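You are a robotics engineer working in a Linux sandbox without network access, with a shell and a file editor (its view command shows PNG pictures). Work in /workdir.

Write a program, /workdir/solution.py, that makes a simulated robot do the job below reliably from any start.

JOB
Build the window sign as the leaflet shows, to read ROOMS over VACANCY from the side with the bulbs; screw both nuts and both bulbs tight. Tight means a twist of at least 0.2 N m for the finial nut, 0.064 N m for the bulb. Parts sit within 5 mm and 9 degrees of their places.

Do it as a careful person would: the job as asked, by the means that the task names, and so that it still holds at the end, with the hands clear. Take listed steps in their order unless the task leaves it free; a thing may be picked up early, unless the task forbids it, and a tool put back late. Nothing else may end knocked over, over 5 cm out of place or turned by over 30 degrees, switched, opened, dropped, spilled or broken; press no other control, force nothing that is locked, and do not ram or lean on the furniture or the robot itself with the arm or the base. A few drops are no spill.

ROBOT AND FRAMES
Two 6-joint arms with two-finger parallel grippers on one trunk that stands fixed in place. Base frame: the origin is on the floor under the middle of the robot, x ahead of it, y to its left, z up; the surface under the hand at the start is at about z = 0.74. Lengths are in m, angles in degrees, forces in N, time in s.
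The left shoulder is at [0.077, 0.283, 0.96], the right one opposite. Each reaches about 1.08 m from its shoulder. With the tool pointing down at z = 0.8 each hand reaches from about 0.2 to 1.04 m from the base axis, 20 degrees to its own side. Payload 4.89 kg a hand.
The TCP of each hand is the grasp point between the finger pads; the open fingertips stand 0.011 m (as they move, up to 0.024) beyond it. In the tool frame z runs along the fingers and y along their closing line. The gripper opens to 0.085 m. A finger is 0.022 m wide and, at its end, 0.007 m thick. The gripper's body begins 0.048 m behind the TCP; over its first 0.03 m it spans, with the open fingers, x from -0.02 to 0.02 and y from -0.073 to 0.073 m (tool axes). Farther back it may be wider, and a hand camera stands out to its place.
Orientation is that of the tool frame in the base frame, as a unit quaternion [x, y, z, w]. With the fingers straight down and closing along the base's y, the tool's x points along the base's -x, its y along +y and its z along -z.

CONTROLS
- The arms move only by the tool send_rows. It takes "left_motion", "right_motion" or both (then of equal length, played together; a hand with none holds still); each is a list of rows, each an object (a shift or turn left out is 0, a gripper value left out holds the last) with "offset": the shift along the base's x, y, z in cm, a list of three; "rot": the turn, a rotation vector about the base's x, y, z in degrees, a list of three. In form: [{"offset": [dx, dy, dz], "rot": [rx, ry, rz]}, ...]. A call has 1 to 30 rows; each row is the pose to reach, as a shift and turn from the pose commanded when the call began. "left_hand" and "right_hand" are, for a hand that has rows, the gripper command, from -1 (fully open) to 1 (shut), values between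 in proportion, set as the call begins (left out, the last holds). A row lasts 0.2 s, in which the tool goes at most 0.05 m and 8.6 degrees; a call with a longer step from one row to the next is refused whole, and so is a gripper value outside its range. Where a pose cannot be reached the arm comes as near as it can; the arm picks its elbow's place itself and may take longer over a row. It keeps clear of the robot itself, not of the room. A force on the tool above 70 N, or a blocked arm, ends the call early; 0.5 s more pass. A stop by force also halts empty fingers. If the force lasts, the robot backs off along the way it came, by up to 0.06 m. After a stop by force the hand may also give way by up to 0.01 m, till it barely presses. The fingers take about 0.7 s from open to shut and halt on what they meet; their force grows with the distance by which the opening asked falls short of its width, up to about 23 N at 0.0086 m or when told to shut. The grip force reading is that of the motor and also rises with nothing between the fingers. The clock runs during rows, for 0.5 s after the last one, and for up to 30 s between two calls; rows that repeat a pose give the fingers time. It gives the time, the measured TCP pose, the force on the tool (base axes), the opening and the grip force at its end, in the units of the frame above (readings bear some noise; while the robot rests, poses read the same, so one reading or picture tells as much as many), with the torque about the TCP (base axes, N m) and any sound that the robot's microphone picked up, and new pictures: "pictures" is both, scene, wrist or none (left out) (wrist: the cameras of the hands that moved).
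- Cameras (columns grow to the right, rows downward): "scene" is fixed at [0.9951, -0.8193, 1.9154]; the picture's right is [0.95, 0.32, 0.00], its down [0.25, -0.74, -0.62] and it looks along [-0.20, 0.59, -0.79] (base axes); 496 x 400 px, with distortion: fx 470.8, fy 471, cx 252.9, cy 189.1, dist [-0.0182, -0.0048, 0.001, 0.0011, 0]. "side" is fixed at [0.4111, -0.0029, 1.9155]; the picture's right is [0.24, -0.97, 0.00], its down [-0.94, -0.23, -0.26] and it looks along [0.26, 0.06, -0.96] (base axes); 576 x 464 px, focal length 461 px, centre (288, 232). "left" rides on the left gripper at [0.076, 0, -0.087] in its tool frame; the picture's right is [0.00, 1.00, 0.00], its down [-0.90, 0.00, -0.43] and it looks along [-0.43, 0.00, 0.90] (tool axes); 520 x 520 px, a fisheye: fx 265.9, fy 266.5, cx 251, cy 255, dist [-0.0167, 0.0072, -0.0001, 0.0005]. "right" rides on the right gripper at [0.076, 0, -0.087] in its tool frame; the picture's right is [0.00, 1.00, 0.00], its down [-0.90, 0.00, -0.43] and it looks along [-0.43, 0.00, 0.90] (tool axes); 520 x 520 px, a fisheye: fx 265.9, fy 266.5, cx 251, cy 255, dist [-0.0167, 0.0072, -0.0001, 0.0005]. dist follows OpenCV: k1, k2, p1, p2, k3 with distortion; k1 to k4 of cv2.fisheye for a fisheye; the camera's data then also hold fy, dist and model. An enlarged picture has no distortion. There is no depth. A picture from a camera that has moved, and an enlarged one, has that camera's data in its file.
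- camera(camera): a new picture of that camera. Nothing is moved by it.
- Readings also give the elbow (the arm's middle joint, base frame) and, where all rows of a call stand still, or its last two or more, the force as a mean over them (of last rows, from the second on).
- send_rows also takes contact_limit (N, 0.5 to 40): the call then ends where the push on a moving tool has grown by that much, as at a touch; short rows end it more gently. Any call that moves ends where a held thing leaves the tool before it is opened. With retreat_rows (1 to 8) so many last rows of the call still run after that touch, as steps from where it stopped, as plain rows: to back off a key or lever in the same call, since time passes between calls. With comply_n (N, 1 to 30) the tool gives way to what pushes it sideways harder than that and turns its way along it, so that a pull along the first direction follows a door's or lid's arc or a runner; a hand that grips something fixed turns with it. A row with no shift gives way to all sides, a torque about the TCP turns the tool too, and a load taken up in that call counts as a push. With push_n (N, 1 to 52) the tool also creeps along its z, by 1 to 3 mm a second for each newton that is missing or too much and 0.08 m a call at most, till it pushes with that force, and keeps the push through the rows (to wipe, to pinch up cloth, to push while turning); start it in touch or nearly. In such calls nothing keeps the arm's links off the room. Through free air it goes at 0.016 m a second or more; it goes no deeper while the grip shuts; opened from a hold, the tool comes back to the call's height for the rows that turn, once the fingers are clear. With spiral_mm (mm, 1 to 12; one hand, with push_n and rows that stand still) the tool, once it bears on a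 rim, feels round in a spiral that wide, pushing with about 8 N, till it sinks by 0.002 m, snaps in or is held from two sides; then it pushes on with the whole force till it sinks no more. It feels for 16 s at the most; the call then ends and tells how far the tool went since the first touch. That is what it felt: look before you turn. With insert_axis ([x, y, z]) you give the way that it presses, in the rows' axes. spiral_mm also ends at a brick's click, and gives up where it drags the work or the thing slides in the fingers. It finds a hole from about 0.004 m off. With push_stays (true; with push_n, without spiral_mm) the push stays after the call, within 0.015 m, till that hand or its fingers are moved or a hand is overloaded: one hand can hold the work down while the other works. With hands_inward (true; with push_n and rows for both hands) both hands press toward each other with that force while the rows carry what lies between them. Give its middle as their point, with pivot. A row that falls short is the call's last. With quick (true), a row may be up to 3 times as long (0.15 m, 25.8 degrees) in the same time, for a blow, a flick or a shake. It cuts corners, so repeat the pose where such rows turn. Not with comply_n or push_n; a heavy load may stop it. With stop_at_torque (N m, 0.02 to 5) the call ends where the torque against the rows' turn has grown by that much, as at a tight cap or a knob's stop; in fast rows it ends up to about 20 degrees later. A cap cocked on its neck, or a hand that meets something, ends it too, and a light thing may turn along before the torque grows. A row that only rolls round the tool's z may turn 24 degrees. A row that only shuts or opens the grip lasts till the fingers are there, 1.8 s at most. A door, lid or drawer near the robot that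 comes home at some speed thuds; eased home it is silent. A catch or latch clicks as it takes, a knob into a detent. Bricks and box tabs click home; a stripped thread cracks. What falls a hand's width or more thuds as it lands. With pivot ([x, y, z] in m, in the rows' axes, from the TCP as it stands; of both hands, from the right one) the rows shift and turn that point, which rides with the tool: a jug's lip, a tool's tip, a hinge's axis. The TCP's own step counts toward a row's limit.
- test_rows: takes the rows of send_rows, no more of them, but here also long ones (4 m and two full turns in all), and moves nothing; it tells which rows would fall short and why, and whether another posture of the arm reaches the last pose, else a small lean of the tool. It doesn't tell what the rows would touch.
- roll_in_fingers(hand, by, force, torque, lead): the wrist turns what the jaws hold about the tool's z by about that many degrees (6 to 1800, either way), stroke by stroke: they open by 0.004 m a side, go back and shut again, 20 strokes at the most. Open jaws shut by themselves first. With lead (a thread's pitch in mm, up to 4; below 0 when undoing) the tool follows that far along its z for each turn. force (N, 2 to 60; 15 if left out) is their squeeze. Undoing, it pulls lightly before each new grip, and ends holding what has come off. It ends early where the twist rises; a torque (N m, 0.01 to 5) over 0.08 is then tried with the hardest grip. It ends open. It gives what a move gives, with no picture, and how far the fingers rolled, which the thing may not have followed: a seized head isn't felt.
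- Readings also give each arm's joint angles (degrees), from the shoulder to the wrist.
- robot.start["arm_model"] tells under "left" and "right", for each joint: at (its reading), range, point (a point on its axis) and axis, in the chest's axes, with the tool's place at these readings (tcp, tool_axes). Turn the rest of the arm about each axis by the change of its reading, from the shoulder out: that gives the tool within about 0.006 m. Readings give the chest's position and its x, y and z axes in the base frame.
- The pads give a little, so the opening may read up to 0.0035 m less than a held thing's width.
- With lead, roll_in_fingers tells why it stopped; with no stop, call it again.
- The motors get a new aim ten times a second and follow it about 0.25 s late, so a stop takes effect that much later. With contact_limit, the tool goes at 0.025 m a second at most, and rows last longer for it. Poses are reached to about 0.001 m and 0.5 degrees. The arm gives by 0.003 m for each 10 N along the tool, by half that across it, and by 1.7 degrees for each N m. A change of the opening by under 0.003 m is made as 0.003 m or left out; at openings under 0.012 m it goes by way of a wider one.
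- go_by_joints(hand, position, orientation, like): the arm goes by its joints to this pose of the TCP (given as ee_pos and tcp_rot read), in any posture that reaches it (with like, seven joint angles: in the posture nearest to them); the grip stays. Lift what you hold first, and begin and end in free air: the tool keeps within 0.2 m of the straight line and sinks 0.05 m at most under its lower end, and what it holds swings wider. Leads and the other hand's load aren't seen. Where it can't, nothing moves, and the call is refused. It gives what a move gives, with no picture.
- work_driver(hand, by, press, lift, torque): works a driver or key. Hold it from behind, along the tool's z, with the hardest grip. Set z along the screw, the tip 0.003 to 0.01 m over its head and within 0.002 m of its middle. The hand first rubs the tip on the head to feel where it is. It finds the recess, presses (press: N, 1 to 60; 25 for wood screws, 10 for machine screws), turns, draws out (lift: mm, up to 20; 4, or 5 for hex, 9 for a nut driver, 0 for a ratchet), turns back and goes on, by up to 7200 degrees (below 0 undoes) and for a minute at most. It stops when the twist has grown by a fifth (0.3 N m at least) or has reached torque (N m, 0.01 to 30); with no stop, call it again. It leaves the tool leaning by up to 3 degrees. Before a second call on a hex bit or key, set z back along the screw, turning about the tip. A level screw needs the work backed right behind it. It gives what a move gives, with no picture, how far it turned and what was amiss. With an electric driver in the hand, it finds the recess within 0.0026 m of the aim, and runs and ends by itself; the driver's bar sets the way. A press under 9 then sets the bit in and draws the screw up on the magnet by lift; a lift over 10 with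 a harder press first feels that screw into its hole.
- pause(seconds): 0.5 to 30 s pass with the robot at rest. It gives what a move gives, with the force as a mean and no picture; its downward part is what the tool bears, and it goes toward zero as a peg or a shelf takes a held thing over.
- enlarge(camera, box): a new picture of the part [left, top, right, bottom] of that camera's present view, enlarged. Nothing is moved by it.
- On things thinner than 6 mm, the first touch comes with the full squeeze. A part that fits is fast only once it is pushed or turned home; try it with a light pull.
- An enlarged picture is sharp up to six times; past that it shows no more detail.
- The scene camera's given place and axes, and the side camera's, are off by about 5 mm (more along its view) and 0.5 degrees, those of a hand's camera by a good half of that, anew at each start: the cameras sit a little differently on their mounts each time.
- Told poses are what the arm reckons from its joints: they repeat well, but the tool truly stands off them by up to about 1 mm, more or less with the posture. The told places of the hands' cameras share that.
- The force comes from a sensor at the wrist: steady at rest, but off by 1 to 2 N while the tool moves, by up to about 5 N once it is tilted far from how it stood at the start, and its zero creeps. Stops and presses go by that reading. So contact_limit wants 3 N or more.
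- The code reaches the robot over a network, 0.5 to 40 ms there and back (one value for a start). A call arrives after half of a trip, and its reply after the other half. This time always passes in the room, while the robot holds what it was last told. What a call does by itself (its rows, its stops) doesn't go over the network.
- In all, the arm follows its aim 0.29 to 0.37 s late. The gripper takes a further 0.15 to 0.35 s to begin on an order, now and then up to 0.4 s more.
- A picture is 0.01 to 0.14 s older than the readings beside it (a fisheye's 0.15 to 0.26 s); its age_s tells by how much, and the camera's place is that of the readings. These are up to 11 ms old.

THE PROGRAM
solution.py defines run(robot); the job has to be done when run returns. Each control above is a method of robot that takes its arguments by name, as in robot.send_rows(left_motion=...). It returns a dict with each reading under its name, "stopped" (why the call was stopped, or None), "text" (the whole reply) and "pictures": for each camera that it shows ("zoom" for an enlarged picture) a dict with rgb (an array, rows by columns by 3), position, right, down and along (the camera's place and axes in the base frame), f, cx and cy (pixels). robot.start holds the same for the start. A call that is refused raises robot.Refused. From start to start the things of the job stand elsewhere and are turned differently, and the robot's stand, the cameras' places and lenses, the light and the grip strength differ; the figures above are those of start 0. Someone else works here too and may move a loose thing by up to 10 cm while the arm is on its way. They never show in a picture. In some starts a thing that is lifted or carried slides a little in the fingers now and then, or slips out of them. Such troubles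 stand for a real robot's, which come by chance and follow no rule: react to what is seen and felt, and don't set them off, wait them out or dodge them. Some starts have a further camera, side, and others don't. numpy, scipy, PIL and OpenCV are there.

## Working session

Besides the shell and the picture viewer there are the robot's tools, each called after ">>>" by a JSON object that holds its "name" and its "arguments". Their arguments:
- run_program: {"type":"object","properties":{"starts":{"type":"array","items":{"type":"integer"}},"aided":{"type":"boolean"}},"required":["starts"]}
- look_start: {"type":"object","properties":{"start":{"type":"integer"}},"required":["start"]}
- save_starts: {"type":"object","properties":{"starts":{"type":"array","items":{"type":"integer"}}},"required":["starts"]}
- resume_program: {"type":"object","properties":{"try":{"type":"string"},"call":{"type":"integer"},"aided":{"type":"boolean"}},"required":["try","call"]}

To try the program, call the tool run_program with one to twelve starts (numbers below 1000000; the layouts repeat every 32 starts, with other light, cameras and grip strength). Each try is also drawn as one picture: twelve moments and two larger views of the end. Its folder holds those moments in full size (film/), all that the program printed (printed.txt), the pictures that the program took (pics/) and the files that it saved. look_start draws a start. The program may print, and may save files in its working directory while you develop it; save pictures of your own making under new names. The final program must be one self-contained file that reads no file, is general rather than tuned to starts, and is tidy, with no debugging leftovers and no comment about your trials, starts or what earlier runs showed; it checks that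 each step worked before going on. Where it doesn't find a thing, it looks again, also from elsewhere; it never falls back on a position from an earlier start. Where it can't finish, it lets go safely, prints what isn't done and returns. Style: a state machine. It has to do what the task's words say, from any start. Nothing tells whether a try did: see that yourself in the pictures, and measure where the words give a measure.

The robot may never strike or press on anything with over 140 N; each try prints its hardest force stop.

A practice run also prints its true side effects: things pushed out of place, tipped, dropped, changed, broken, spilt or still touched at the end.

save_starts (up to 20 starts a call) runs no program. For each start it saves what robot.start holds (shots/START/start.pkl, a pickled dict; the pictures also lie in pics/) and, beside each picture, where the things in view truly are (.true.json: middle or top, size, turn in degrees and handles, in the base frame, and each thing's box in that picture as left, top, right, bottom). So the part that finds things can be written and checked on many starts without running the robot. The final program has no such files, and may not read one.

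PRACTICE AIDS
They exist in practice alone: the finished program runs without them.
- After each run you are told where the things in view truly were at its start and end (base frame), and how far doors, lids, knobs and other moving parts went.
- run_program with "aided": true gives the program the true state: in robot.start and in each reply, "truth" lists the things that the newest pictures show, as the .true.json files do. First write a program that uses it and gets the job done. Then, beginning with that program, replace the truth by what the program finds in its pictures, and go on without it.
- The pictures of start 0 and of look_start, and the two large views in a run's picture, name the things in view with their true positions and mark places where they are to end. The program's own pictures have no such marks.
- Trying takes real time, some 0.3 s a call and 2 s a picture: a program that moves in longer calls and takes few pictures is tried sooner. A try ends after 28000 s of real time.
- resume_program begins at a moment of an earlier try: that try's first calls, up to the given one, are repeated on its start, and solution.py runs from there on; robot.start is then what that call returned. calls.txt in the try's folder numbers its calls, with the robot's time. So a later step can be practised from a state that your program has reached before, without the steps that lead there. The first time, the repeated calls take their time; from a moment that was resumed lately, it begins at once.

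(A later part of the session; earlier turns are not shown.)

```bash
cd /workdir && sed -n 1,330p src/h_job.py
```

```text
# ---------------------------------------------------------------- the job

WORD, SPARE_LETTER = 'VACANCY', 'O'
STOCK = {'foot': 1, 'leaflet': 1, 'board': 1, 'stand': 1, 'rail': 1, 'rack': 2, 'holder': 1,
         'tile': 8, 'pillar': 2, 'nut': 2, 'bulb': 2}
NEEDED = {'foot': 1, 'leaflet': 1, 'board': 1, 'rail': 1, 'tile': 7, 'pillar': 2, 'nut': 2, 'bulb': 2}
RAIL_BOTTOM = FOOT_TOP + PILLAR_HEIGHT

# Above its final place: where a part first meets its seat, and where it comes to rest before any screwing.
ENTRY = {'bulb': 13.0, 'tile': 9.3, 'pillar': 98.0, 'rail': 32.0, 'nut': 12.0, 'board': 9.0}
LOOSE = {'bulb': 8.0, 'nut': 7.3}

# For screwing: the pitch, the most and the least torque to ask (N m), the fingertips' height and the part's width.
Thread = collections.namedtuple('Thread', 'pitch torques tips width')
THREADS = {'bulb': Thread(2.5, (0.13, 0.1), 24.0, 25.0), 'nut': Thread(1.25, (0.32, 0.23), 3.0, 26.9)}

# Patches of one arm's half of the table and the directions from which they are surveyed.
SURVEY = [((640, 480), (-0.4, 0)), ((900, 480), (-0.5, 0)), ((900, 150), (-0.5, 0)), ((640, 150), (-0.3, 0)),
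          ((610, 150), (0.3, 0.3)), ((900, 150), (0, 0.3)), ((900, 480), (0, -0.3)), ((610, 480), (0.3, -0.3))]

MOST_STATES, MOST_SETBACKS, MOST_SURVEYS = 600, 25, 4

# Sideways offsets of the attempts at a seat, along the pads and across them.
ATTEMPTS = [(0, 0), (0, 0), (2, 0), (-2, 0), (0, 2), (0, -2)]


class GiveUp(Exception):
    """The job cannot be finished."""


# A step fails by a setback, or by a reckoning that is left with nothing to work on.
TROUBLES = (Setback, ValueError, LookupError)


class Seat:
    """A place on the foot for a part; the foot's x is the reader's right and its -y the side with the bulbs."""

    def __init__(self, kind, at, letter=None):
        self.kind, self.pose, self.letter = kind, frame(at), letter
        self.part, self.done, self.play = None, False, 3.0 if kind in THREADS else 4.5

    def __str__(self):
        side = ('left ', '', 'right ')[int(np.sign(self.pose[0, 3])) + 1]
        return f'tile {self.letter}' if self.letter else side + self.kind


def leaflet_steps():
    """The seats, step by step in the order of the leaflet."""
    ends = (-END, END)
    return [[Seat('bulb', (x, SOCKET_Y, FOOT_TOP + 1)) for x in ends],
            [Seat('tile', (POCKET_PITCH * (k - 3), POST_Y, FOOT_TOP), letter) for k, letter in enumerate(WORD)],
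            [Seat('pillar', (x, POST_Y, FOOT_TOP)) for x in ends],
            [Seat('rail', (0, POST_Y, RAIL_BOTTOM))],
            [Seat('nut', (x, POST_Y, RAIL_BOTTOM + RAIL_HEIGHT)) for x in ends],
            [Seat('board', (0, POST_Y, RAIL_BOTTOM + RAIL_HEIGHT - ENTRY['board']))]]


class Bench:
    """The two arms and what is known of the things before them."""

    def __init__(self, robot):
        readings = dict(robot.start)
        self.arms = [Arm(robot, name, readings) for name in ('left', 'right')]
        self.arms[0].other, self.arms[1].other = self.arms[::-1]
        self.arm, self.things, self.table = self.arms[0], [], None

    def all(self, kind):
        return [thing for thing in self.things if thing.kind == kind]

    @property
    def foot(self):
        return self.all('foot')[0]

    def missing(self, kind):
        """How many things of the kind are not accounted for."""
        return STOCK[kind] - len(self.all(kind))

    def short(self):
        """The kinds of which the job needs more than are accounted for."""
        return [kind for kind, count in NEEDED.items() if len(self.all(kind)) < count]

    def but(self, *left_out):
        """The things that stand or lie, apart from these."""
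        left_out += tuple(arm.load for arm in self.arms)
        return [thing for thing in self.things if thing not in left_out]

    def cover(self, thing):
        """The solids that may hide a thing."""
        return solids_of(self.but(thing)).near(thing.middle, thing.shape.radius + 250)

    def space(self):
        """The free room; until the tall leaflet has been found, the hands keep high."""
        return Space(self.but(), ABOVE_LOOSE_THINGS if self.all('leaflet') else TABLE + 270)

    def shift_foot(self, pose):
        """Note a new pose of the foot, and move all that sits on it along."""
        change = pose @ inverse(self.foot.pose)
        for thing in self.things:
            if thing.kind == 'foot' or thing.seat:
                thing.pose = change @ thing.pose

    # Moving

    def go(self, arm, goal, **options):
        """Move straight; anything that stops the arm is a setback."""
        stopped = arm.move(goal, **options)
        if stopped:
            raise Setback(stopped)

    def travel(self, arm, goal, width=None, within=5.0):
        """Go to the goal by a free way, with the fingers set to a width."""
        way = self.space().route(arm, goal)
        if way is None:
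            raise Setback('there is no free way for the hand')
        stopped = arm.follow(way + [goal] * 2, width)
        if stopped or length(arm.pose[:3, 3] - goal[:3, 3]) > within:
            raise Setback(stopped or 'the hand fell short')

    def park(self, arm):
        if length(arm.aim[:3, 3] - arm.rest[:3, 3]) > 20:
            self.travel(arm, arm.rest)

    def use(self, arm):
        """Work with this arm; the other one goes out of the way unless it holds a thing."""
        self.arm = arm
        if not arm.other.load:
            self.park(arm.other)

    # Looking

    def look(self, arm, points, margin=6.0):
        """A picture from where the hand is; its load, and the other hand if that has one, hide part of the view."""
        view = arm.look(points, margin)
        if arm.load:
            view.hand = Solids.join([view.hand, arm.load.shape.solids.grown(1.5).moved(view.tool @ arm.grasp)])
        if arm.other.load:
            view.hand = Solids.join([view.hand, hand_solids(round(arm.other.width)).grown(3).moved(arm.other.pose)])
        return view

    def watch(self, points, toward, distance, margin=6.0, arms=None):
        """A picture of the points from as near to a direction as an arm can come, or None."""
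        points, space = np.reshape(points, (-1, 3)), self.space()
        options = [(cost + 10 * (arm is not self.arm) + 30 * bool(arm.load), arm, pose) for arm in arms or self.arms
                   for cost, pose in space.viewpoints(arm, points, toward, distance)]
        for _, arm, pose in sorted(options, key=lambda option: option[0]):
            if space.route(arm, pose) is not None:
                self.use(arm)
                self.travel(arm, pose, within=np.inf)
                return self.look(arm, points, margin)
        return None

    def views(self, points, towards, distance, margin=6.0, arms=None):
        views = [self.watch(points, toward, distance, margin, arms) for toward in towards]
        return [view for view in views if view]

    def survey(self, turned):
        """Pictures of the whole table, from directions that are turned by so much from the usual ones."""
        return [view for arm in self.arms for (x, y), toward in SURVEY for view in self.views(
            (x, y * arm.side, TABLE), [turn(turned * Z) @ np.r_[toward, 1] * (1, arm.side, 1)], 450, 225, [arm])]

    def calibrate(self, arm, views):
        """Find the camera's place on the hand from pictures of the foot with the wrist turned all round, if it can."""
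        end = max(carry(self.foot.pose, [(-END, 0, 50), (END, 0, 50)]), key=lambda point: point[1] * arm.side)
        views, space = [view for view in views if view.lens is arm.lens], self.space()
        self.use(arm)
        for yaw in (0, 85, -85, 170):
            poses = (arm.watching(end, distance, yaw * arm.side, slant)
                     for slant in (22, 8, -8, -22) for distance in (320, 400))
            pose = next((pose for pose in poses if space.room(arm, pose, arm.body, space.floor) > 20
                         and space.route(arm, pose) is not None), None)
            if pose is not None:
                self.travel(arm, pose)
                views.append(arm.look(end, 90))
        fits = [fit_mount(self.foot.pose @ frame(rot=turn(yaw * Z)), arm.lens, views) for yaw in (0, 180)]
        agreement, self.foot.pose, arm.lens.mount = max(fits, key=lambda option: option[0])
        dbg('  fits', [one[0] for one in fits])
        dbg('  mount', arm.name, arm.lens.mount[:3, 3] - CAMERA[:3, 3], turn_of(arm.lens.mount @ inverse(CAMERA)), len(views), self.foot.pose[:3, 3], heading(self.foot.pose[:, 0]), match(self.foot.shape, self.foot.pose, views))
        return agreement > 0.55

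    def restock(self, views, low, high, kinds=STOCK):
        """Look between two corners for whatever is not accounted for: as it is laid out, then as it may have fallen."""
        for kind in filter(self.missing, kinds):
            corners, least = (low, high), {'foot': 0.1, 'leaflet': 0.3}.get(kind, 0.5)
            if kind == 'stand' and self.all('board'):
                corners = self.all('board')[0].middle[:2] + np.array([[-25], [25]])
            self.things += find(kind, self.missing(kind), views, self.but(), LAID_OUT[kind], *corners, least)
        for kind in filter(self.missing, (kind for kind in kinds if kind in FALLEN)):
            for guess in find(kind, self.missing(kind) + 2, views, self.but(), FALLEN[kind], low, high, 0.25):
                if self.missing(kind):
                    self.things += self.scrutinise(guess)[0]

    def scrutinise(self, guess):
        """The part, as a list of one or none, that close pictures show near a guess, however it lies; with these."""
        towards = [Z + 0.55 * turn(bearing * Z) @ X for bearing in (60, 300, 180)]
        views, middle = self.views(guess.hull, towards, 250 + guess.shape.radius, 60), guess.middle[:2]
        kind, known = guess.kind, self.but(guess)
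        return find(kind, 1, views, known, FALLEN[kind], middle - 45, middle + 45, hints=[guess.pose]), views

    def review(self, centre, thorough=False):
        """Look over a neighbourhood and find again what is no longer where it was; gives the pictures."""
        centre = np.r_[centre[:2], TABLE + 20]
        views = self.views(centre, [(-0.2, 0, 1)], 430, 200)
        near = [thing for thing in self.but() if not thing.seat and thing.solids.distance(centre[None])[0] < 200]
        if not thorough and not any(is_gone(thing, views, self.cover(thing)) for thing in near):
            return views
        views += self.views(centre, [(-0.4, 0.5, 1), (-0.4, -0.5, 1), (0.45, 0, 1)], 430, 200)
        gone = [thing for thing in near if is_gone(thing, views, self.cover(thing))]
        dbg('  gone', [(thing.kind, thing.middle.round()) for thing in gone])
        low, high = np.maximum(centre[:2] - 300, self.table[0]), np.minimum(centre[:2] + 300, self.table[1])
        if self.foot in gone:
            known = [thing for thing in self.but(*gone) if not thing.seat]
            middle = self.foot.middle[:2]
            for foot in find('foot', 1, views, known, LAID_OUT['foot'], middle - 130, middle + 130, 0.35):
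                self.shift_foot(foot.pose)
        self.things = [thing for thing in self.things if thing not in gone or thing.kind in ('foot', 'leaflet')]
        self.restock(views, low, high)
        return views

    def vantage(self, arm, tool, base):
        """The nearest pose, turned like the tool, whose camera sees an end of the foot or rail; with that end."""
        space, skin = self.space(), base.shape.skin[base.shape.skin_normals[:, 2] > 0.9]
        ends = [carry(base.pose, skin[side * skin[:, 0] > 165] + Z) for side in (-1, 1)]
        cover, hand = self.cover(base), Solids(np.delete(arm.body.rows, len(hand_solids(0).rows) - 1, 0)).grown(4)
        span, best = np.arange(-200, 201, 40), (-np.inf, None, None)
        for shift in sorted(grid(span, span, (40, 80, 130, 180)), key=length):
            pose, merit = shifted(tool, shift), -length(shift) / 600
            camera = pose @ CAMERA
            if merit + 0.7 < best[0]:
                break
            for end in ends:
                seen = angle(end - camera[:3, 3], camera[:3, 2]) < 35
                seen[seen] = ~Solids.join([cover, hand.moved(pose)]).hide(end[seen], camera[:3, 3])
                if merit + min(seen.mean(), 0.7) > best[0] and space.room(arm, pose, arm.body, space.floor - 15) > 15:
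                    best = merit + min(seen.mean(), 0.7), pose, end
        if best[1] is None:
            raise Setback(f'the hand cannot look at the {base.kind}')
        return best[1:]

    def relocate(self, thing, views, shifts, reaches=(1.5, 1, 0.7, 0.5)):
        """The pose of a level thing, fitted from starts that are shifted so; the nearer, the more it is believed."""
        shape, others, fits = thing.shape, self.cover(thing), []
        for shift in sorted(shifts, key=length):
            guess = shifted(thing.pose, shift)
            fits.append(fit(shape, guess, views, others, (2, 2, 0.5, 0.02, 0.02, 0.3), reaches))
            if fits[-1][1] > 0.8:
                break
        pose, agreement = max(fits, key=lambda one: one[1] - 0.015 * length(carry(one[0], shape.middle) - thing.middle))
        dbg('  sight', thing.kind, carry(pose, shape.middle) - thing.middle, turn_of(pose @ inverse(thing.pose))[2], agreement, pose[2, 3])
        dbg_view('sight', views[-1], shape, pose, others)  # dev
        if agreement < 0.45:
            raise Setback(f'the {thing.kind} is not where it was')
        return pose

    def sight(self, base, views):
        """Fit the foot afresh to close pictures, or the rail; that by way of a nut, as its end is like the foot's."""
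        around = level_shifts(7.5, 2.5)
        if base.kind == 'foot':
            self.shift_foot(self.relocate(base, views, around))
        else:
            nut = min(self.all('nut'), key=lambda nut: length(views[0].project(nut.middle) - views[0].size / 2))
            shift = (self.relocate(nut, views[:1], around) - nut.pose)[:3, 3]
            self.shift_foot(shifted(self.foot.pose, shift * (1, 1, 0)))
            base.pose = self.relocate(base, views, np.outer(np.arange(-2, 3), base.pose[:3, 1]), (1, 0.7, 0.5))

    def regard(self, arm, points=np.zeros((0, 3)), pivot=0.7):
        """A picture of the load and of the points, from which the load's place in the fingers is taken."""
        load, shape = arm.load, arm.load.shape
        if not arm.holds:
            raise Setback(f'the {load.kind} has left the fingers')
        view = arm.look(np.vstack([carry(arm.pose @ arm.grasp, shape.hull), points]))
        load.pose, axes = view.tool @ arm.grasp, view.tool[:3, :3]
        others, reaches = self.cover(load), (2.2, 1.5, 1, 0.7, 0.5)
        pose, agreement = fit(shape, load.pose, [view], others, (1, 0.7, 1, 0.3, pivot, 0.3), reaches, axes)
        first = agreement  # dev
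        if agreement < min(0.8, arm.likeness - 0.08):
            span, turns = np.arange(-16, 16.1, 0.8), pivot * np.arange(-30, 31, 2.5)
            slid = scan(shape, load.pose, [view], others, grid(span, [0], span) @ axes.T, np.outer(turns, axes[:, 1]))
            other = fit(shape, slid, [view], others, (4, 0.7, 4, 0.5, 5 * pivot, 0.5), reaches[1:], axes)
            if other[1] > agreement + 0.08:
                pose, agreement = other
        shift, tilt = carry(pose, shape.middle) - load.middle, turn_of(pose @ inverse(load.pose))
        dbg('  regard', shift @ axes, tilt @ axes, first, agreement, arm.width)
        dbg_view('regard', view, shape, pose, others)  # dev
        if length(shift) > 2.5 or length(tilt) > 1.5 or agreement < min(0.6, arm.likeness - 0.08):
            self.doubt(arm)
        if agreement < 0.25:
            raise Setback(f'the {load.kind} cannot be made out in the fingers')
        arm.grasp, load.pose = inverse(view.tool) @ pose, pose
        arm.likeness = agreement if pivot < 0.5 else arm.likeness
        view.hand = Solids.join([view.hand, shape.solids.grown(1.5).moved(pose)])
        return view

    @staticmethod
    def doubt(arm):
        """The hand's own camera sees a flat load edge-on, and cannot tell how far it has tilted."""
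        arm.slid = arm.load.kind in FLAT and abs(arm.grasp[1, 1]) > 0.9

    def glance(self, arm):
        """Show a load that has slid to the other hand's camera, which takes its tilt from the side."""
        load, shape, space, yaw = arm.load, arm.load.shape, self.space(), yaw_and_lean(arm.aim)[0]
        poses = [frame((x, 70 * arm.side, TABLE + 280), turn((facing - yaw) * Z) @ arm.aim[:3, :3])
                 for x in (650, 740, 560) for facing in ((0, 180) if abs(yaw) < 90 else (180, 0))]
        pose = next((pose for pose in poses if space.room(arm, pose, arm.body, space.floor) > 15), None)
        if pose is not None:
            self.travel(arm, pose, within=np.inf)
        self.regard(arm)
        view = self.watch(load.hull, 0.4 * Z - arm.side * Y, 280 + shape.radius, 30, [arm.other])
        self.use(arm)
        if view:
            span, others, axes = np.arange(-18, 18.1, 1.2), self.cover(load), arm.pose[:3, :3]
            guess = scan(shape, load.pose, [view], others, grid(span, [0], span) @ axes.T,
                         np.outer(np.arange(-30, 31, 1.5), axes[:, 1]))
            pose, agreement = fit(shape, guess, [view], others, (3, 1, 3, 0.1, 4, 0.1), (2, 1.2, 0.7, 0.5), axes)
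            dbg('  glance', (carry(pose, shape.middle) - load.middle) @ axes, turn_of(pose @ inverse(load.pose)) @ axes, agreement, angle(view.eye - load.middle, -arm.side * Y), angle(pose[:3, 2], Z), tru(load))
            dbg_view('glance', view, shape, pose, others)  # dev
            if agreement > 0.55:
                sideways = (carry(pose, shape.middle) - load.middle) @ axes[:, 1] * axes[:, 1]
                arm.grasp, arm.likeness = inverse(arm.pose) @ shifted(pose, -sideways), 0.0
        self.regard(arm, pivot=0.1)
        arm.slid = False


class Job(Bench):
    """The state machine: each state is a method that gives the next state, or None at the end."""

    def __init__(self, robot):
        super().__init__(robot)
        self.steps = leaflet_steps()
        self.part, self.seat, self.move, self.goal, self.sightings, self.drags = None, None, None, None, [], []
        self.surveys, self.attempts, self.setbacks, self.calibrated, self.checked = 0, 0, 0, False, False
```

```bash
cd /workdir && sed -n 330,700p src/h_job.py
```

```text
        self.surveys, self.attempts, self.setbacks, self.calibrated, self.checked = 0, 0, 0, False, False

    def run(self, state):
        """Go from state to state; whatever goes wrong in one leads to recover."""
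        for _ in range(MOST_STATES):
            try:
                dbg_state(self, state)
                state = state()
            except TROUBLES as trouble:
                print(f'{state.__name__}: {trouble}')
                if not isinstance(trouble, Setback): dbg(traceback.format_exc())
                self.setbacks += 1
                state = self.recover
            if state is None:
                return
            if self.setbacks > MOST_SETBACKS:
                break
        raise GiveUp('too many attempts failed')

    @property
    def seats(self):
        return [seat for step in self.steps for seat in step]

    def seat_pose(self, seat):
        """Where a part comes to rest in the seat, before any screwing."""
        if seat.kind == 'board':
            return self.all('rail')[0].pose @ frame((0, 0, RAIL_HEIGHT - ENTRY['board']))
        return shifted(self.foot.pose @ seat.pose, LOOSE.get(seat.kind, 0) * Z)

    def base(self, seat):
        """The thing that the seat is on."""
        return self.all('rail')[0] if seat.kind == 'board' else self.foot

    def station(self, seat, foot):
        """Where the TCP is while it screws the seat's part down."""
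        thread = THREADS[seat.kind]
        return carry(foot, seat.pose[:3, 3] + (thread.tips + tip_reach(thread.width)) * Z)

    def open_seats(self, part):
        """The empty seats that take this part."""
        return [seat for seat in self.seats if seat.kind == part.kind and not seat.part and seat.letter == part.letter]

    # Planning

    def ways(self, kind, start, goals, things):
        """The cheapest move of a thing from a pose into one of the seats, with that seat."""
        space, options = Space(things), []
        for arm in self.arms:
            taking = Holds(arm, kind, start, grips(kind), space)
            for seat in goals:
                leaving = Holds(arm, kind, self.seat_pose(seat), grips(kind), space, ENTRY[kind] + 30)
                options.append((best_move(taking, leaving), seat))
        return min((option for option in options if option[0]), key=lambda option: option[0].cost, default=(None, None))

    def way_aside(self, part, rests, seats=(), reserved=()):
        """A move of the part to a clear spot from which, if seats are given, it can go into one of them."""
        things, options = self.but(part), grips(part.kind)
        space, clear = Space(things), Space(things + list(reserved))
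        taking = [Holds(arm, part.kind, part.pose, options, space) for arm in self.arms]
        seating = [Holds(arm, part.kind, self.seat_pose(seat), options, space, ENTRY[part.kind] + 30)
                   for arm in self.arms for seat in seats]
        for rest in rests:
            found = []
            for pose in free_poses(rest, part.kind, clear, self.table, part.middle):
                there = {arm: Holds(arm, part.kind, pose, options, space) for arm in self.arms}
                first = cheapest(best_move(holds, there[holds.arm]) for holds in taking)
                second = first and cheapest(best_move(there[holds.arm], holds) for holds in seating)
                if second or first and not seats:
                    found.append(first._replace(cost=first.cost + (second.cost if second else 0)))
                if len(found) >= 8:
                    break
            if found:
                return cheapest(found)
        return None

    def way_across(self, part):
        """A way to pick up the part such that the other hand can take it over by a more upright grip."""
        space, options, moves = Space(self.but(part)), grips(part.kind), []
        for arm in self.arms:
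            holds = Holds(arm, part.kind, part.pose, options, space)
            for index, grip in enumerate(options):
                cost, start = holds.best(index)
                moves.append(Move(cost + grip.cost, arm, start, grip, None))
        moves = sorted((move for move in moves if move.cost < np.inf), key=lambda move: move.cost)
        return next((move for move in moves[:40] if exchange(move.arm, move.grip, part.kind, Space([]))), None)

    def ways_out(self, part, space):
        """Level paths on which a part can slide to where a hand can take it, the shortest and widest first."""
        def in_reach(shift):
            pose, options = shifted(part.pose, shift), grips(part.kind)
            taking = (Holds(arm, part.kind, pose, options, space) for arm in self.arms)
            return (on_table(part.kind, pose, self.table)
                    and any(holds.best(index)[0] < np.inf for holds in taking for index in range(len(options))))

        steps, body = sorted(grid((-5, 0, 5), (-5, 0, 5), [0]), key=length), part.shape.solids
        paths, seen, least = [(0.0, [(0, 0, 0)])], set(), min(space.gap(body, part.pose), 0) - 1
        while paths and paths[0][0] < 900:
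            cost, path = heapq.heappop(paths)
            end = np.array(path[-1])
            if length(end) > 35 and not (end % 15).any() and all(in_reach(end + 1.2 * step) for step in steps[:5]):
                yield np.array(path)
            for cell in {tuple(end + step) for step in steps} - seen:
                seen.add(cell)
                room = space.gap(body, shifted(part.pose, cell)) - least
                if room > 0:
                    heapq.heappush(paths, (cost + length(cell - end) * (1 + 12 / (room + 1)), path + [cell]))

    def clear_away(self, bodies, keep=()):
        """Plan to take a loose part out of the room that these solids need; gives the next state or None."""
        body = Solids.join(bodies)
        reserved = [Thing('pillar', frame((x, y, TABLE))) for x, y, z in body.corners if z < ABOVE_LOOSE_THINGS + 20]
        for part in self.movable(*keep):
            if body.distance(part.hull).min() < HAND_ROOM + 6:
                self.move = self.way_aside(part, rests_of(part.kind), reserved=reserved)
                if self.move:
                    self.part, self.seat, self.sightings = part, None, self.close_look(part)
                    return self.pick
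        return None

    def movable(self, *kept):
        """The loose parts of the sign; a tile that stands in a rack is left alone."""
        parts = [thing for thing in self.but(*kept) if thing.kind in ENTRY]
        return [part for part in parts if not part.seat and not self.is_racked(part)]

    def is_racked(self, thing):
        racks = solids_of([thing for thing in self.things if thing.kind in HOLDERS])
        return thing.kind == 'tile' and abs(thing.pose[2, 2]) > 0.95 and racks.distance(thing.hull).min() < -4

    def letters_left(self, tile):
        """The letters that a tile can bear, given those that were read on the others."""
        others = [other for other in self.all('tile') if other is not tile]
        letters = set(collections.Counter(WORD) - collections.Counter(other.letter for other in others))
        if not letters or not any(other.letter == SPARE_LETTER and self.is_racked(other) for other in others):
            letters.add(SPARE_LETTER)
        return letters | {tile.letter} - {None}

    def close_look(self, part, views=()):
        """Fit a loose part to a close picture and read it; gives all the pictures of it."""
        views, flat = list(views), part.kind in FLAT
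        for side in (-1, 1) if flat else (0,):
            toward = Z + (0.8 * side * part.pose[:3, 1] * (1, 1, 0) if flat else (-0.35, 0.2, 0))
            views += self.views(part.hull, [toward], 230 + part.shape.radius)
            if not self.refit(part, views, 0.72):
                found, views = self.scrutinise(part)
                if not found:
                    self.things.remove(part)
                    raise Setback(f'the {part.kind} is not where it was')
                part.pose = found[0].pose
            if part.kind == 'tile':
                letter = read_tile(part, views, self.cover(part), self.letters_left(part), 0.35 - 0.08 * part.moves)
                part.letter = letter or part.letter
                if letter:
                    break
            else:
                part.pose = right_way_round(part, views, self.cover(part))
                if part.kind == 'board' and read_board(part, views, self.cover(part)):
                    break
        return views

    def refit(self, part, views, least):
        """Fit a part to all its pictures, and then to the newest alone; tells whether so many of its edges match."""
        others = self.cover(part)
        guess = levelled(part, others)
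        level = part.kind != 'bulb' and np.abs(guess[2, :3]).max() > 0.9995 or guess[2, 2] > 0.999
        pose, _ = fit(part.shape, guess, views, others, (9, 9, 0.5, 0.02, 0.02, 9) if level else (9, 9, 2, 3, 3, 9))
        pose, agreement = fit(part.shape, pose, views[-1:], others, (2, 2, 0.2, 0.02, 0.02, 1), (2, 1.2, 0.7, 0.5))
        dbg_view('refit', views[-1], part.shape, pose, others)  # dev
        dbg('  refit', part.kind, part.middle, carry(pose, part.shape.middle) - part.middle, turn_of(pose @ inverse(part.pose)), agreement, tru(Thing(part.kind, pose)))
        if agreement > least:
            part.pose = pose
        return agreement > least

    # States

    def take_stock(self):
        """Survey the table until everything that is needed has been found."""
        if self.surveys == MOST_SURVEYS:
            raise GiveUp('not found: ' + ', '.join(self.short() or ['a tile']))
        views = self.survey(70 * self.surveys)
        self.surveys += 1
        if self.table is None:
            for arm in self.arms:
                arm.lens.learn_cast([view for view in views if view.lens is arm.lens])
            self.table = table_top(views)
        self.restock(views, *self.table, ('foot', 'leaflet'))
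        if not self.all('foot'):
            return self.take_stock
        self.calibrated = self.calibrated or all(self.calibrate(arm, views) for arm in self.arms[::-1])
        if not self.calibrated:
            self.things.remove(self.foot)
            return self.take_stock
        self.restock(views, *self.table)
        for tile in self.all('tile'):
            if not tile.seat and not tile.letter:
                read_tile(tile, views, self.cover(tile), LETTERS)
        return self.choose

    def choose(self):
        """Take up the first step of the leaflet that is not done."""
        if self.short():
            return self.take_stock
        waiting = next(([seat for seat in step if not seat.done] for step in self.steps
                        if not all(seat.done for seat in step)), None)
        if not waiting:
            return self.check_sign
        if waiting[0].kind == 'rail' and not self.checked:
            return self.check_tiles
        if not self.within_reach(self.foot.pose, 16):
            return self.draw_foot
        self.seat = next((seat for seat in waiting if seat.part), None)
        if self.seat:
            return self.tighten
        parts = [part for part in self.all(waiting[0].kind)
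                 if not part.seat and (not part.letter or self.open_seats(part))]
        if not parts:
            return self.take_stock
        self.part = min(parts, key=self.precedence)
        return self.examine

    def precedence(self, part):
        """Parts that gave no trouble come first, then those that lie on others, then the nearest."""
        trouble = part.setbacks + 2.5 * self.is_racked(part) - 0.5 * (0 < part.moves < 6)
        return trouble, part.hull[:, 2].min() < TABLE + 12, part.middle[0]

    def within_reach(self, foot, bend):
        """Whether an upright hand comes to every thread of a foot at this pose, with the elbow still so bent."""
        stations = [self.station(seat, foot) for seat in self.seats if seat.kind in THREADS]
        tools = [frame(station + HOVER * Z, tool_rotation(0)) for station in stations]
        return all(any((arm.solve(tool) or [0])[0] > bend for arm in self.arms) for tool in tools)

    def draw_foot(self):
        """Slide the foot toward the robot by as little as brings its threads within reach."""
        foot, loose = self.foot, self.movable()
        riding = [thing for thing in self.things if thing.seat]
        fixed, others = Space(self.but(foot, *loose, *riding)), Space(self.but(foot, *riding))
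        slab, options = Solids(foot.solids.rows[:1]), []
        for shift in grid(np.arange(-120, 1, 5), np.arange(-90, 91, 10), [0]):
            if self.within_reach(shifted(foot.pose, shift), 22):
                path = Solids.join([slab.moved(frame(share * shift)) for share in (0.3, 0.65, 1)])
                if path.distance(fixed.points).min() > 8:
                    blockers = sum(path.distance(part.hull).min() < HAND_ROOM + 6 for part in loose)
                    options.append((length(shift) + 40 * blockers, shift, path))
        for _, shift, path in sorted(options, key=lambda option: option[0]):
            move = cheapest(best_move(*(Holds(arm, 'foot', pose, grips('foot'), others)
                                        for pose in (foot.pose, shifted(foot.pose, shift)))) for arm in self.arms)
            if move:
                dbg('  shift', shift, move.arm.name)
                self.part, self.seat, self.move = foot, None, move
                self.sightings = self.review(foot.middle)
                return self.clear_away([path]) or self.pick
        raise GiveUp('the foot cannot be brought within reach')

    def examine(self):
        """Look at the chosen part and its neighbours."""
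        views = self.review(self.part.middle)
        if self.part not in self.things:
            return self.choose
        self.sightings = self.close_look(self.part, views)
        return self.plan

    def plan(self):
        """Find a way into a seat: straight, by way of a clear spot, or after putting right what hinders both."""
        part = self.part
        seats, rests = self.open_seats(part), rests_of(part.kind)
        if part.letter and not seats:
            return self.choose
        if not seats and self.is_racked(part):
            raise Setback('the tile in the rack cannot be read')
        self.move, self.seat = self.ways(part.kind, part.pose, seats, self.but(part))
        self.move = self.move or self.way_aside(part, rests[:1], seats)
        if self.move:
            dbg('  plan', self.move.arm.name, str(self.seat), self.move.cost, 'pick', yaw_and_lean(self.move.start @ self.move.grip.tool), 'place', self.move.goal[:3, 3], yaw_and_lean(self.move.goal @ self.move.grip.tool), carry(self.move.grip.tool, tip_reach(self.move.grip.width) * Z))
            return self.pick
        move, _ = self.ways(part.kind, part.pose, seats, self.but(part, *self.movable()))
        state = move and self.clear_away([open_hand(move.grip.width).moved(pose @ move.grip.tool)
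                                          for pose in (move.start, move.goal)], [part])
        if state:
            return state
        if part.kind in LONG and tilt_of(part.pose) > 40:
            self.move, self.seat = self.way_across(part), seats[0]
        if not self.move:
            self.move, self.seat = self.way_aside(part, rests), None
        dbg('  note plan B', self.move and (self.move.arm.name, self.move.grip.width, self.move.goal is not None and tilt_of(self.move.goal)), tilt_of(part.pose))
        return self.pick if self.move else self.draw_out

    def draw_out(self):
        """Draw a part that the fingers cannot get round into the open, with their tips on its top."""
        part, space = self.part, Space(self.but(self.part))
        hull = part.hull
        top = hull[np.argmax(hull[:, 2] - 0.7 * length((hull - part.middle)[:, :2]))]
        straight = [np.linspace(0 * X, turn(bearing * Z) @ (45, 0, 0), 10) for bearing in range(0, 360, 15)]
        straight.sort(key=lambda path: 0.1 * path[-1] @ unit(top - (650, 0, TABLE)) - sum(
            space.gap(part.shape.solids, shifted(part.pose, shift)) for shift in path[::3]))
        failed = [way for place, way in self.drags if length(place - part.middle) < 12]
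        paths = [path for path in (*itertools.islice(self.ways_out(part, space), 12), *straight)
                 if all(angle(path[-1], way) > 40 for way in failed)]
        arms = sorted(self.arms, key=lambda arm: -arm.side * top[1])
        for path, lean, arm, yaw in itertools.product(paths, (0, 20, 40), arms, range(0, 360, 30)):
            rotation = tool_rotation(yaw, lean * unit(np.cross(top - arm.shoulder, Z)))
            tool = frame(top - tip_reach(0) * rotation[:, 2], rotation)
            stops = (HOVER * Z, path[-1] + HOVER * Z, *path[::-3])
            if all(space.room(arm, shifted(tool, stop), hand_solids(0), TABLE - 15) > 2 for stop in stops):
                break
        else:
            raise Setback(f'the {part.kind} cannot be reached')
        self.drags.append((part.middle, path[-1]))
        self.use(arm)
        self.travel(arm, shifted(tool, HOVER * Z), 0)
        self.go(arm, shifted(tool, 14 * Z))
        arm.move(shifted(tool, -6 * Z), step=2, contact_limit=4)
        arm.move(shifted(arm.aim, -1.5 * Z), rest=1)
        dbg('  note drag', path[-1], len(path), arm.name, arm.pose[2, 3] - tool[2, 3], arm.reading('force'))
        arm.follow([shifted(arm.aim, shift) for shift in path], contact_limit=10)
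        self.go(arm, shifted(arm.aim, HOVER * Z), step=10)
        self.things.remove(part)
        self.review(part.middle + 0.7 * path[-1], thorough=True)
        return self.choose

    def pick(self):
        """Look once more from just above the part, then close the fingers on it."""
        part, arm, grip = self.part, self.move.arm, self.move.grip
        part.pose = min(twins(part.kind, part.pose), key=lambda pose: length(turn_of(pose @ inverse(self.move.start))))
        self.use(arm)
        closing = (part.pose @ grip.tool)[:3, 1]
        above = HOVER * unit(Z - closing[2] * closing)
        self.travel(arm, shifted(part.pose @ grip.tool, above), grip.width + FINGER_ROOM)
        if not self.refit(part, self.sightings + [arm.look(part.hull)], 0.62 if part.setbacks < 1 else 0.35):
            raise Setback(f'the {part.kind} is not where it was')
        tool = part.pose @ grip.tool
        self.go(arm, shifted(tool, 0.6 * above))
        self.go(arm, tool, rest=1, contact_limit=8)
        self.close_on(arm, grip)
        if part.kind == 'foot':
            return self.slide
        arm.take(part, grip.tool)
        self.attempts = 0
        if part.hull[:, 2].min() < TABLE + 10 and np.abs(part.pose[2, :3]).max() > 0.995:
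            part.home = part.pose
        self.go(arm, shifted(tool, 20 * Z), step=7)
        self.go(arm, shifted(tool, HOVER * Z), rest=2)
        self.regard(arm)
        self.goal = self.move.goal
        return self.deliver

    def close_on(self, arm, grip):
        """Shut the fingers, and check by their opening that they have the part."""
        arm.grip(0)
        dbg('  shut', arm.width, arm.reading('force'), arm.reading('grasp_force'))
        if not grip.width - 4 < arm.width < grip.width + 2.5:
            arm.grip(grip.width + FINGER_ROOM)
            raise Setback(f'the fingers missed the {self.part.kind}')

    def slide(self):
        """Draw the foot over the table by the ridge of its pockets."""
        arm, foot = self.move.arm, self.foot
        before, way = arm.pose, (self.move.goal[:3, 3] - foot.pose[:3, 3]) * (1, 1, 0)
        stopped = arm.move(shifted(arm.aim, way), step=5, rest=2, contact_limit=30)
        arm.grip(self.move.grip.width + FINGER_ROOM)
        self.shift_foot(shifted(foot.pose, (arm.pose[:3, 3] - before[:3, 3]) * (1, 1, 0)))
        self.go(arm, shifted(arm.aim, HOVER * Z))
        views = self.views(foot.hull, [(-0.4, 0.4, 1), (-0.4, -0.4, 1)], 430)
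        moved, quality = confirm('foot', foot.pose, views, self.but(foot))
        dbg('  slid', moved.pose[:3, 3] - foot.pose[:3, 3], heading(moved.pose[:, 0]), quality, stopped)
        if stopped or quality < 0.35:
            raise Setback(stopped or 'the foot did not follow the hand')
        self.shift_foot(moved.pose)
        return self.choose

    def deliver(self):
        """Choose where the part goes as it now lies in the fingers: to its seat, the other hand or a clear spot."""
        arm = next(arm for arm in self.arms if arm.load)
```

```bash
cd /workdir && sed -n 700,1062p src/h_job.py
```

```text
        arm = next(arm for arm in self.arms if arm.load)
        self.use(arm)
        if arm.slid:
            self.glance(arm)
        part, space, held = arm.load, self.space(), [Grip(inverse(arm.grasp), arm.span, 0)]
        if self.seat:
            rise = ENTRY[part.kind] + 20
            cost, goal = Holds(arm, part.kind, self.seat_pose(self.seat), held, space, rise, SLACK / 2).best(0)
            if cost < np.inf:
                self.goal = inverse(self.base(self.seat).pose) @ goal
                return self.approach
            if part.kind in LONG and exchange(arm, held[0], part.kind, Space([])):
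                return self.hand_over
            self.seat = self.goal = None
        as_held = [resting(part.kind, turn_of(frame(rot=DOWN) @ arm.grasp), height) for height in (0, 6)]
        spots = (pose for rest in rests_of(part.kind) + as_held
                 for pose in free_poses(rest, part.kind, space, self.table, part.middle))
        for pose in itertools.chain([pose for pose in (self.goal, part.home) if pose is not None], spots):
            cost, goal = Holds(arm, part.kind, pose, held, space, HOVER, SLACK).best(0)
            if (cost < np.inf and not overlaps(Thing(part.kind, pose), self.but())
                    and space.route(arm, shifted(goal @ held[0].tool, HOVER * Z)) is not None):
                self.goal = goal
                return self.set_down
        raise GiveUp(f'there is nowhere to put the {part.kind}')

    def hand_over(self):
        """Pass the part to the other hand, which takes it by a more upright grip."""
        giver, taker, part = self.arm, self.arm.other, self.arm.load
        pose, grip = exchange(giver, Grip(inverse(giver.grasp), giver.span, 0), part.kind, Space([]))
        self.travel(giver, pose @ inverse(giver.grasp))
        self.regard(giver)
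        tool = part.pose @ grip.tool
        self.travel(taker, tool @ frame(-STAND_OFF * Z), grip.width + FINGER_ROOM)
        try:
            self.go(taker, tool @ frame(-30 * Z))
            self.go(taker, tool, rest=1, contact_limit=6)
            self.close_on(taker, grip)
        except Setback:
            taker.move(tool @ frame(-STAND_OFF * Z), step=15)
            raise
        giver.load, self.arm = None, taker
        taker.take(part, grip.tool)
        giver.grip(giver.span + FINGER_ROOM)
        self.go(giver, giver.aim @ frame(-STAND_OFF * Z), step=15)
        self.regard(taker)
        self.doubt(taker)
        return self.deliver

    def release(self, arm):
        """Let go of the load and lift the hand clear of it."""
        part = arm.load
        part.pose, arm.load = arm.pose @ arm.grasp, None
        arm.grip(arm.span + FINGER_ROOM - 2)
        self.go(arm, shifted(arm.aim, 20 * Z), step=10)
        self.go(arm, shifted(arm.aim, (HOVER - 20) * Z), rest=2)

    def set_down(self):
        """Put the part on its clear spot, and look how it has come to rest."""
        arm, part = self.arm, self.part
        self.travel(arm, shifted(self.goal @ inverse(arm.grasp), HOVER * Z))
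        self.regard(arm)
        if arm.slid:
            return self.deliver
        tool = self.goal @ inverse(arm.grasp)
        self.go(arm, shifted(tool, 12 * Z))
        arm.move(shifted(tool, -1 * Z), step=2, contact_limit=3)
        self.release(arm)
        part.pose, part.moves = self.goal, part.moves + 1
        self.review(part.middle)
        return self.choose

    def over_seat(self, height):
        """The tool pose that holds the part so high over where it first meets its seat."""
        lift = height + ENTRY[self.seat.kind] - LOOSE.get(self.seat.kind, 0)
        return shifted(self.base(self.seat).pose @ self.goal @ inverse(self.arm.grasp), lift * Z)

    def approach(self):
        """Find the seat afresh with the hand turned as it will be there, and the part's place in the fingers."""
        arm, base = self.arm, self.base(self.seat)
        pose, end = self.vantage(arm, self.over_seat(0), base)
        dbg('  vantage', pose[:3, 3] - self.over_seat(0)[:3, 3])
        self.travel(arm, pose, within=np.inf)
        self.regard(arm)
        if arm.slid:
            return self.deliver
        self.sightings = [self.look(arm, end, 45)]
        self.sight(base, self.sightings)
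        self.travel(arm, self.over_seat(20))
        return self.insert

    def insert(self):
        """Line the part up with its seat by sight, and lower it in gently."""
        arm, part, base = self.arm, self.part, self.base(self.seat)
        self.regard(arm)
        self.square(arm, self.over_seat(8), np.degrees(0.65 / part.shape.radius))
        view = self.regard(arm, part.pose[:3, 3] + grid((-35, 35), (-35, 35), (-15,)))
        if arm.slid:
            return self.deliver
        self.sight(base, self.sightings + [view])
        along = unit(np.cross(arm.aim[:3, 1], Z))
        axes, entry = np.array([along, np.cross(Z, along)]), ENTRY[part.kind] - LOOSE.get(part.kind, 0)
        way = (base.pose @ self.goal)[:3, 3] - part.pose[:3, 3] + ATTEMPTS[self.attempts] @ axes
        way[:2] += INJECT if 'INJECT' in globals() else 0  # dev
        dbg('  peck', self.attempts, way, turn_of(part.pose @ inverse(base.pose @ self.goal)))
        self.lower(arm, shifted(arm.aim, way + 0.3 * Z), entry)
        self.regard(arm)
        underside = part.shape.hull[part.shape.hull[:, 2] < 2]
        height = (carry(part.pose, underside) - carry(base.pose @ self.goal, underside))[:, 2].max()
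        dbg('  height', height)
        if height < np.clip(0.45 * entry, 2.6, 6):
            self.release(arm)
            return self.inspect
        self.go(arm, shifted(arm.aim, (entry + 20 - min(height, entry) / 2) * Z), step=5)
        self.attempts += 1
        self.doubt(arm)
        if self.attempts == len(ATTEMPTS):
            self.seat = self.goal = None
            raise Setback(f'the {part.kind} does not go into its seat')
        return self.deliver

    def square(self, arm, tool, within):
        """Come to a pose, anew until the hand's yaw is within so much of it."""
        aim = tool
        for _ in range(7):
            self.go(arm, aim, rest=3)
            error = turn_of(arm.pose @ inverse(tool))[2]
            dbg('  square', error)
            if abs(error) < within:
                break
            aim = nudged(aim, np.r_[0, 0, 0, -0.4 * error * Z], aim[:3, 3])
            self.go(arm, nudged(aim, np.r_[4 * Z, 1.5 * Z], aim[:3, 3]))

    def lower(self, arm, bottom, entry):
        """Lower the load as far as it will go, feeling round for the way on wherever it catches."""
        self.go(arm, shifted(bottom, (entry + 2.5) * Z), rest=1)
        for _ in range(6):
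            below = shifted(arm.aim, (bottom - arm.aim)[2, 3] * Z)
            arm.move(below, step=2 if entry < 40 else 4, rest=2, contact_limit=6)
            dbg('  lowered', arm.pose[2, 3] - bottom[2, 3], (arm.pose[:3, 3] - bottom[:3, 3])[:2], turn_of(arm.pose @ inverse(bottom)), arm.reading('force'), arm.reading('moment'))
            if arm.pose[2, 3] < bottom[2, 3] + 1.5 or not arm.holds or not self.feel(arm):
                return

    @staticmethod
    def feel(arm):
        """Go round in small circles with a light push; tells whether the load sank."""
        start = arm.aim
        for radius, first in itertools.product((1.3, 2.3), (0, 180)):
            arm.follow([shifted(start, turn(bearing * Z) @ (radius, 0, -1.7)) for bearing in first + 45 * np.arange(5)])
            if arm.pose[2, 3] < start[2, 3] - 1.1:
                arm.move(shifted(arm.aim, (arm.pose - arm.aim)[:3, 3] * (1, 1, 0)))
                return True
        arm.move(start)
        return False

    def gauge(self, seat, part, views):
        """The part's pose from pictures of its seat, or None, and its height over its final place if it sits true."""
        shape, others = part.shape, self.cover(part)
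        final = shifted(self.seat_pose(seat), -LOOSE.get(seat.kind, 0) * Z)
        guess = scan(shape, final, views, others, grid([0], [0], np.arange(-1, ENTRY[seat.kind] + 3, 0.7)), [0 * Z])
        fits = [fit(shape, one, views, others, (1, 1, 3, 3, 3, 1), (2.5, 1.5, 1, 0.7, 0.5)) for one in (guess, final)]
        if max(agreement for _, agreement in fits) < 0.6:
            fits.append(tumble(shape, fits[0][0], views, others))
        pose, agreement = max(fits, key=lambda option: option[1])
        off = carry(inverse(final) @ pose, shape.hull) - shape.hull
        dbg('  gauge', str(seat), off.mean(0), turn_of(inverse(final) @ pose), agreement)
        dbg_view('gauge', views[-1], shape, pose, others)  # dev
        if agreement < 0.5:
            return None, np.inf
        true = length(off.mean(0)[:2]) < 4 and angle(pose[:3, 2], Z) < 6 and np.ptp(off[:, 2]) < 5
        return pose, off[:, 2].mean() if true else np.inf

    def examine_seat(self, seat, part):
        """Gauge a seat from where the hand is and from the front; in doubt, from further sides too."""
        hull, front = carry(self.seat_pose(seat), part.shape.hull), self.foot.pose[:3, 1]
        views = [self.look(self.arm, hull, 25)]
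        for bearing in (20, -50, 80):
            toward = Z + 0.8 * turn(bearing * Z) @ front * np.sign(-front[0])
            views += self.views(hull, [toward], 230 + part.shape.radius, 30, [self.arm] if bearing == 20 else None)
            pose, height = self.gauge(seat, part, views)
            if height <= LOOSE.get(seat.kind, 0) + seat.play and len(views) > 1:
                break
        return pose, height

    def lose(self, part, pose):
        """Note that a part is not in its seat, but at a pose or, with None, nobody knows where."""
        if part.seat:
            part.seat.part, part.seat.done, part.seat = None, False, None
        if pose is None:
            self.things.remove(part)
        else:
            part.pose = pose

    def inspect(self):
        """See that the part that was let go sits in its seat."""
        part, seat = self.part, self.seat
        pose, height = self.examine_seat(seat, part)
        if height > LOOSE.get(seat.kind, 0) + seat.play:
            self.lose(part, pose)
            raise Setback(f'the {seat} does not sit')
        part.pose = shifted(self.seat_pose(seat), (height - LOOSE[seat.kind]) * Z if seat.kind in THREADS else 0)
        part.seat, seat.part, seat.done, self.surveys = seat, part, seat.kind not in THREADS, 0
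        return self.choose

    def tighten(self):
        """Screw the part in the seat down until it is tight."""
        seat, part, thread = self.seat, self.seat.part, THREADS[self.seat.kind]
        self.part = part
        station = self.station(seat, self.foot.pose)
        for things in (self.but(part), self.but(part, *self.movable())):
            yaws, arm = max(((turning_room(arm, station, thread.width, Space(things)), arm) for arm in self.arms),
                            key=lambda option: (len(option[0]), station[1] * option[1].side))
            if len(yaws) >= 8:
                break
        sweep = [open_hand(thread.width).moved(frame(station, tool_rotation(yaw))) for yaw in yaws]
        if len(yaws) < 6 or Space(self.but(part)).gap(Solids.join(sweep), frame()) < 3:
            state = self.clear_away(sweep)
            if not state:
                raise Setback(f'there is no room to turn the {seat}')
            return state
        self.use(arm)
        self.travel(arm, frame(station + HOVER * Z, tool_rotation(yaws[0])), thread.width + FINGER_ROOM)
        middle = part.middle
        if not self.refit(part, [arm.look(part.hull, 12)], 0.35):
            raise Setback(f'the {seat} is not where it was')
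        part.pose, shift = shifted(part.pose, middle - part.middle), (part.middle - middle) * (1, 1, 0)
        self.shift_foot(shifted(self.foot.pose, shift))
        start = frame(self.station(seat, self.foot.pose), tool_rotation(yaws[0]))
        self.go(arm, start, rest=1, contact_limit=8)
        dbg('  screw', arm.name, yaws[0], yaws[-1])
        left = middle[2] - carry(self.foot.pose @ seat.pose, part.shape.middle)[2]
        tight = self.screw(arm, thread, yaws[0] - yaws[-1] - 30, 360 * max(left, 0) / thread.pitch)
        self.go(arm, shifted(start, HOVER * Z), step=15, rest=2)
        pose, height = self.examine_seat(seat, part)
        if height > seat.play or not tight:
            if height > LOOSE[seat.kind] - 1.5 and part.setbacks >= 1:
                self.lose(part, pose)
            raise Setback(f'the {seat} is not tight yet')
        part.pose, seat.done = self.foot.pose @ seat.pose, True
        return self.choose

    def screw(self, arm, thread, stroke, due):
        """Roll the part between the fingers; tells whether the twist rose to the torque asked.

        Past the angle at which the part is due to be down, less and less is asked, since a weak grip slips first.
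        """
        start, rolled = arm.aim, 0.0
        while rolled < due + 1100:
            torque = float(np.interp(rolled, (due, due + 550), thread.torques))
            reply = arm.call('roll_in_fingers', hand=arm.name, by=stroke, force=15, torque=torque, lead=thread.pitch)
            arm.aim, rolled = arm.pose, rolled + max(reply['fingers rolled'], 20)
            if reply['stopped']: dbg('  rolled', rolled, due, torque, reply['fingers rolled'], reply['stopped'], arm.width, arm.pose[:3, 3] - start[:3, 3], yaw_and_lean(arm.pose))
            self.go(arm, start, width=thread.width + FINGER_ROOM)
            if reply['stopped']:
                return 'torque asked' in reply['stopped']
        return False

    def back_off(self, arm):
        """Take a hand that is low or hemmed in up and, at the end of its reach, toward its shoulder."""
        arm.aim = arm.pose
        if not arm.load and arm.width < 20:
            arm.grip(30)
        low = carry(arm.aim, arm.body.corners)[:, 2].min() < TABLE + POST_TOP + 20
        if low or self.space().route(arm, arm.rest) is None:
            inward = unit((arm.shoulder - arm.aim[:3, 3]) * (1, 1, 0))
            goals = [shifted(arm.aim, HOVER * Z + by * inward) for by in (0, 15, 30, -30, 60)]
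            arm.move(next(filter(arm.solve, goals), goals[0]), step=5, contact_limit=12)

    def recover(self):
        """Get the hand clear, and look afresh at the place where it went wrong."""
        arm, part, seat = self.arm.other if self.arm.other.load else self.arm, self.part, self.seat
        place, dropped, self.checked = arm.pose[:3, 3], arm.load and not arm.holds, False
        if part:
            part.setbacks += 1
        if dropped:
            arm.load = None
            self.things.remove(part)
        elif part and not arm.load:
            place = part.middle
        for each in (arm, arm.other):
            self.back_off(each)
        if not self.calibrated:
            return self.take_stock
        if dropped and seat and length((place - self.seat_pose(seat)[:3, 3])[:2]) < 40:
            part.pose = self.seat_pose(seat)
            self.things.append(part)
            return self.inspect
        self.review(place, thorough=True)
        if arm.load:
            if part.setbacks >= 3:
                self.seat = self.goal = part.home = None
            return self.deliver
        return self.inspect if seat and seat.part is part is not None and not seat.done else self.choose

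    def faults(self, seats):
        """Look over the sign from both sides; gives the seats whose parts do not sit, with the poses of these."""
        front = self.foot.pose[:3, 1] * 0.7
        for end in (-1, 1):
            views = self.views(carry(self.foot.pose, (end * 100, 0, 80)), [Z - front, Z + front], 380, 125)
            for seat in (seat for seat in seats if (seat.pose[0, 3] > 0) == (end > 0)):
                pose, height = self.gauge(seat, seat.part, views)
                if height > seat.play:
                    pose, height = self.examine_seat(seat, seat.part)
                if height > seat.play:
                    yield seat, pose

    def reopen(self, seat, pose):
        """Take a seat up again whose part is found at another pose, or not at all."""
        self.part, self.seat = seat.part, seat
        self.lose(self.part, pose)
        raise Setback(f'the {seat} does not sit any more')

    def check_tiles(self):
        """See that all tiles are still in their pockets before the rail shuts them in."""
        for seat, pose in self.faults([seat for seat in self.seats if seat.kind == 'tile']):
            self.reopen(seat, pose)
        self.checked = True
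        return self.choose

    def check_sign(self):
        """Look over the finished sign, of which only the board can still be put right, and take the hands away."""
        for seat, pose in self.faults(self.seats):
            if seat.kind == 'board':
                self.reopen(seat, pose)
            seat.done = False
        for arm in self.arms:
            self.park(arm)
        return None

    def put_down(self, arm):
        """Let go of the load on a clear spot or, failing that, on whatever lies under it."""
        self.seat = self.goal = None
        arm.slid, arm.likeness, self.part = False, 0.0, arm.load
        try:
            set_down = self.deliver()
            set_down()
        except (GiveUp, *TROUBLES) as trouble:
            print(f'put_down: {trouble}')
        if arm.load:
            lowest = carry(arm.aim, arm.body.corners)[:, 2].min()
            arm.move(shifted(arm.aim, (TABLE - lowest) * Z), step=4, contact_limit=4)
            self.release(arm)

    def stop(self):
        """Put down what is held, and take the hands away."""
        for arm in sorted(self.arms, key=lambda arm: not arm.load):
            try:
                if arm.load:
                    self.put_down(arm)
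                self.back_off(arm)
                self.park(arm)
            except TROUBLES as trouble:
                print(f'The {arm.name} hand stays where it is: {trouble}')


def run(robot):
    job = Job(robot)
    try:
        job.run(job.take_stock)
    except GiveUp as reason:
        print(f'Stopping: {reason}')
        job.stop()
    undone = [str(seat) for seat in job.seats if not seat.done]
    print('Not done: ' + ', '.join(undone) if undone else 'The sign is built.')
```

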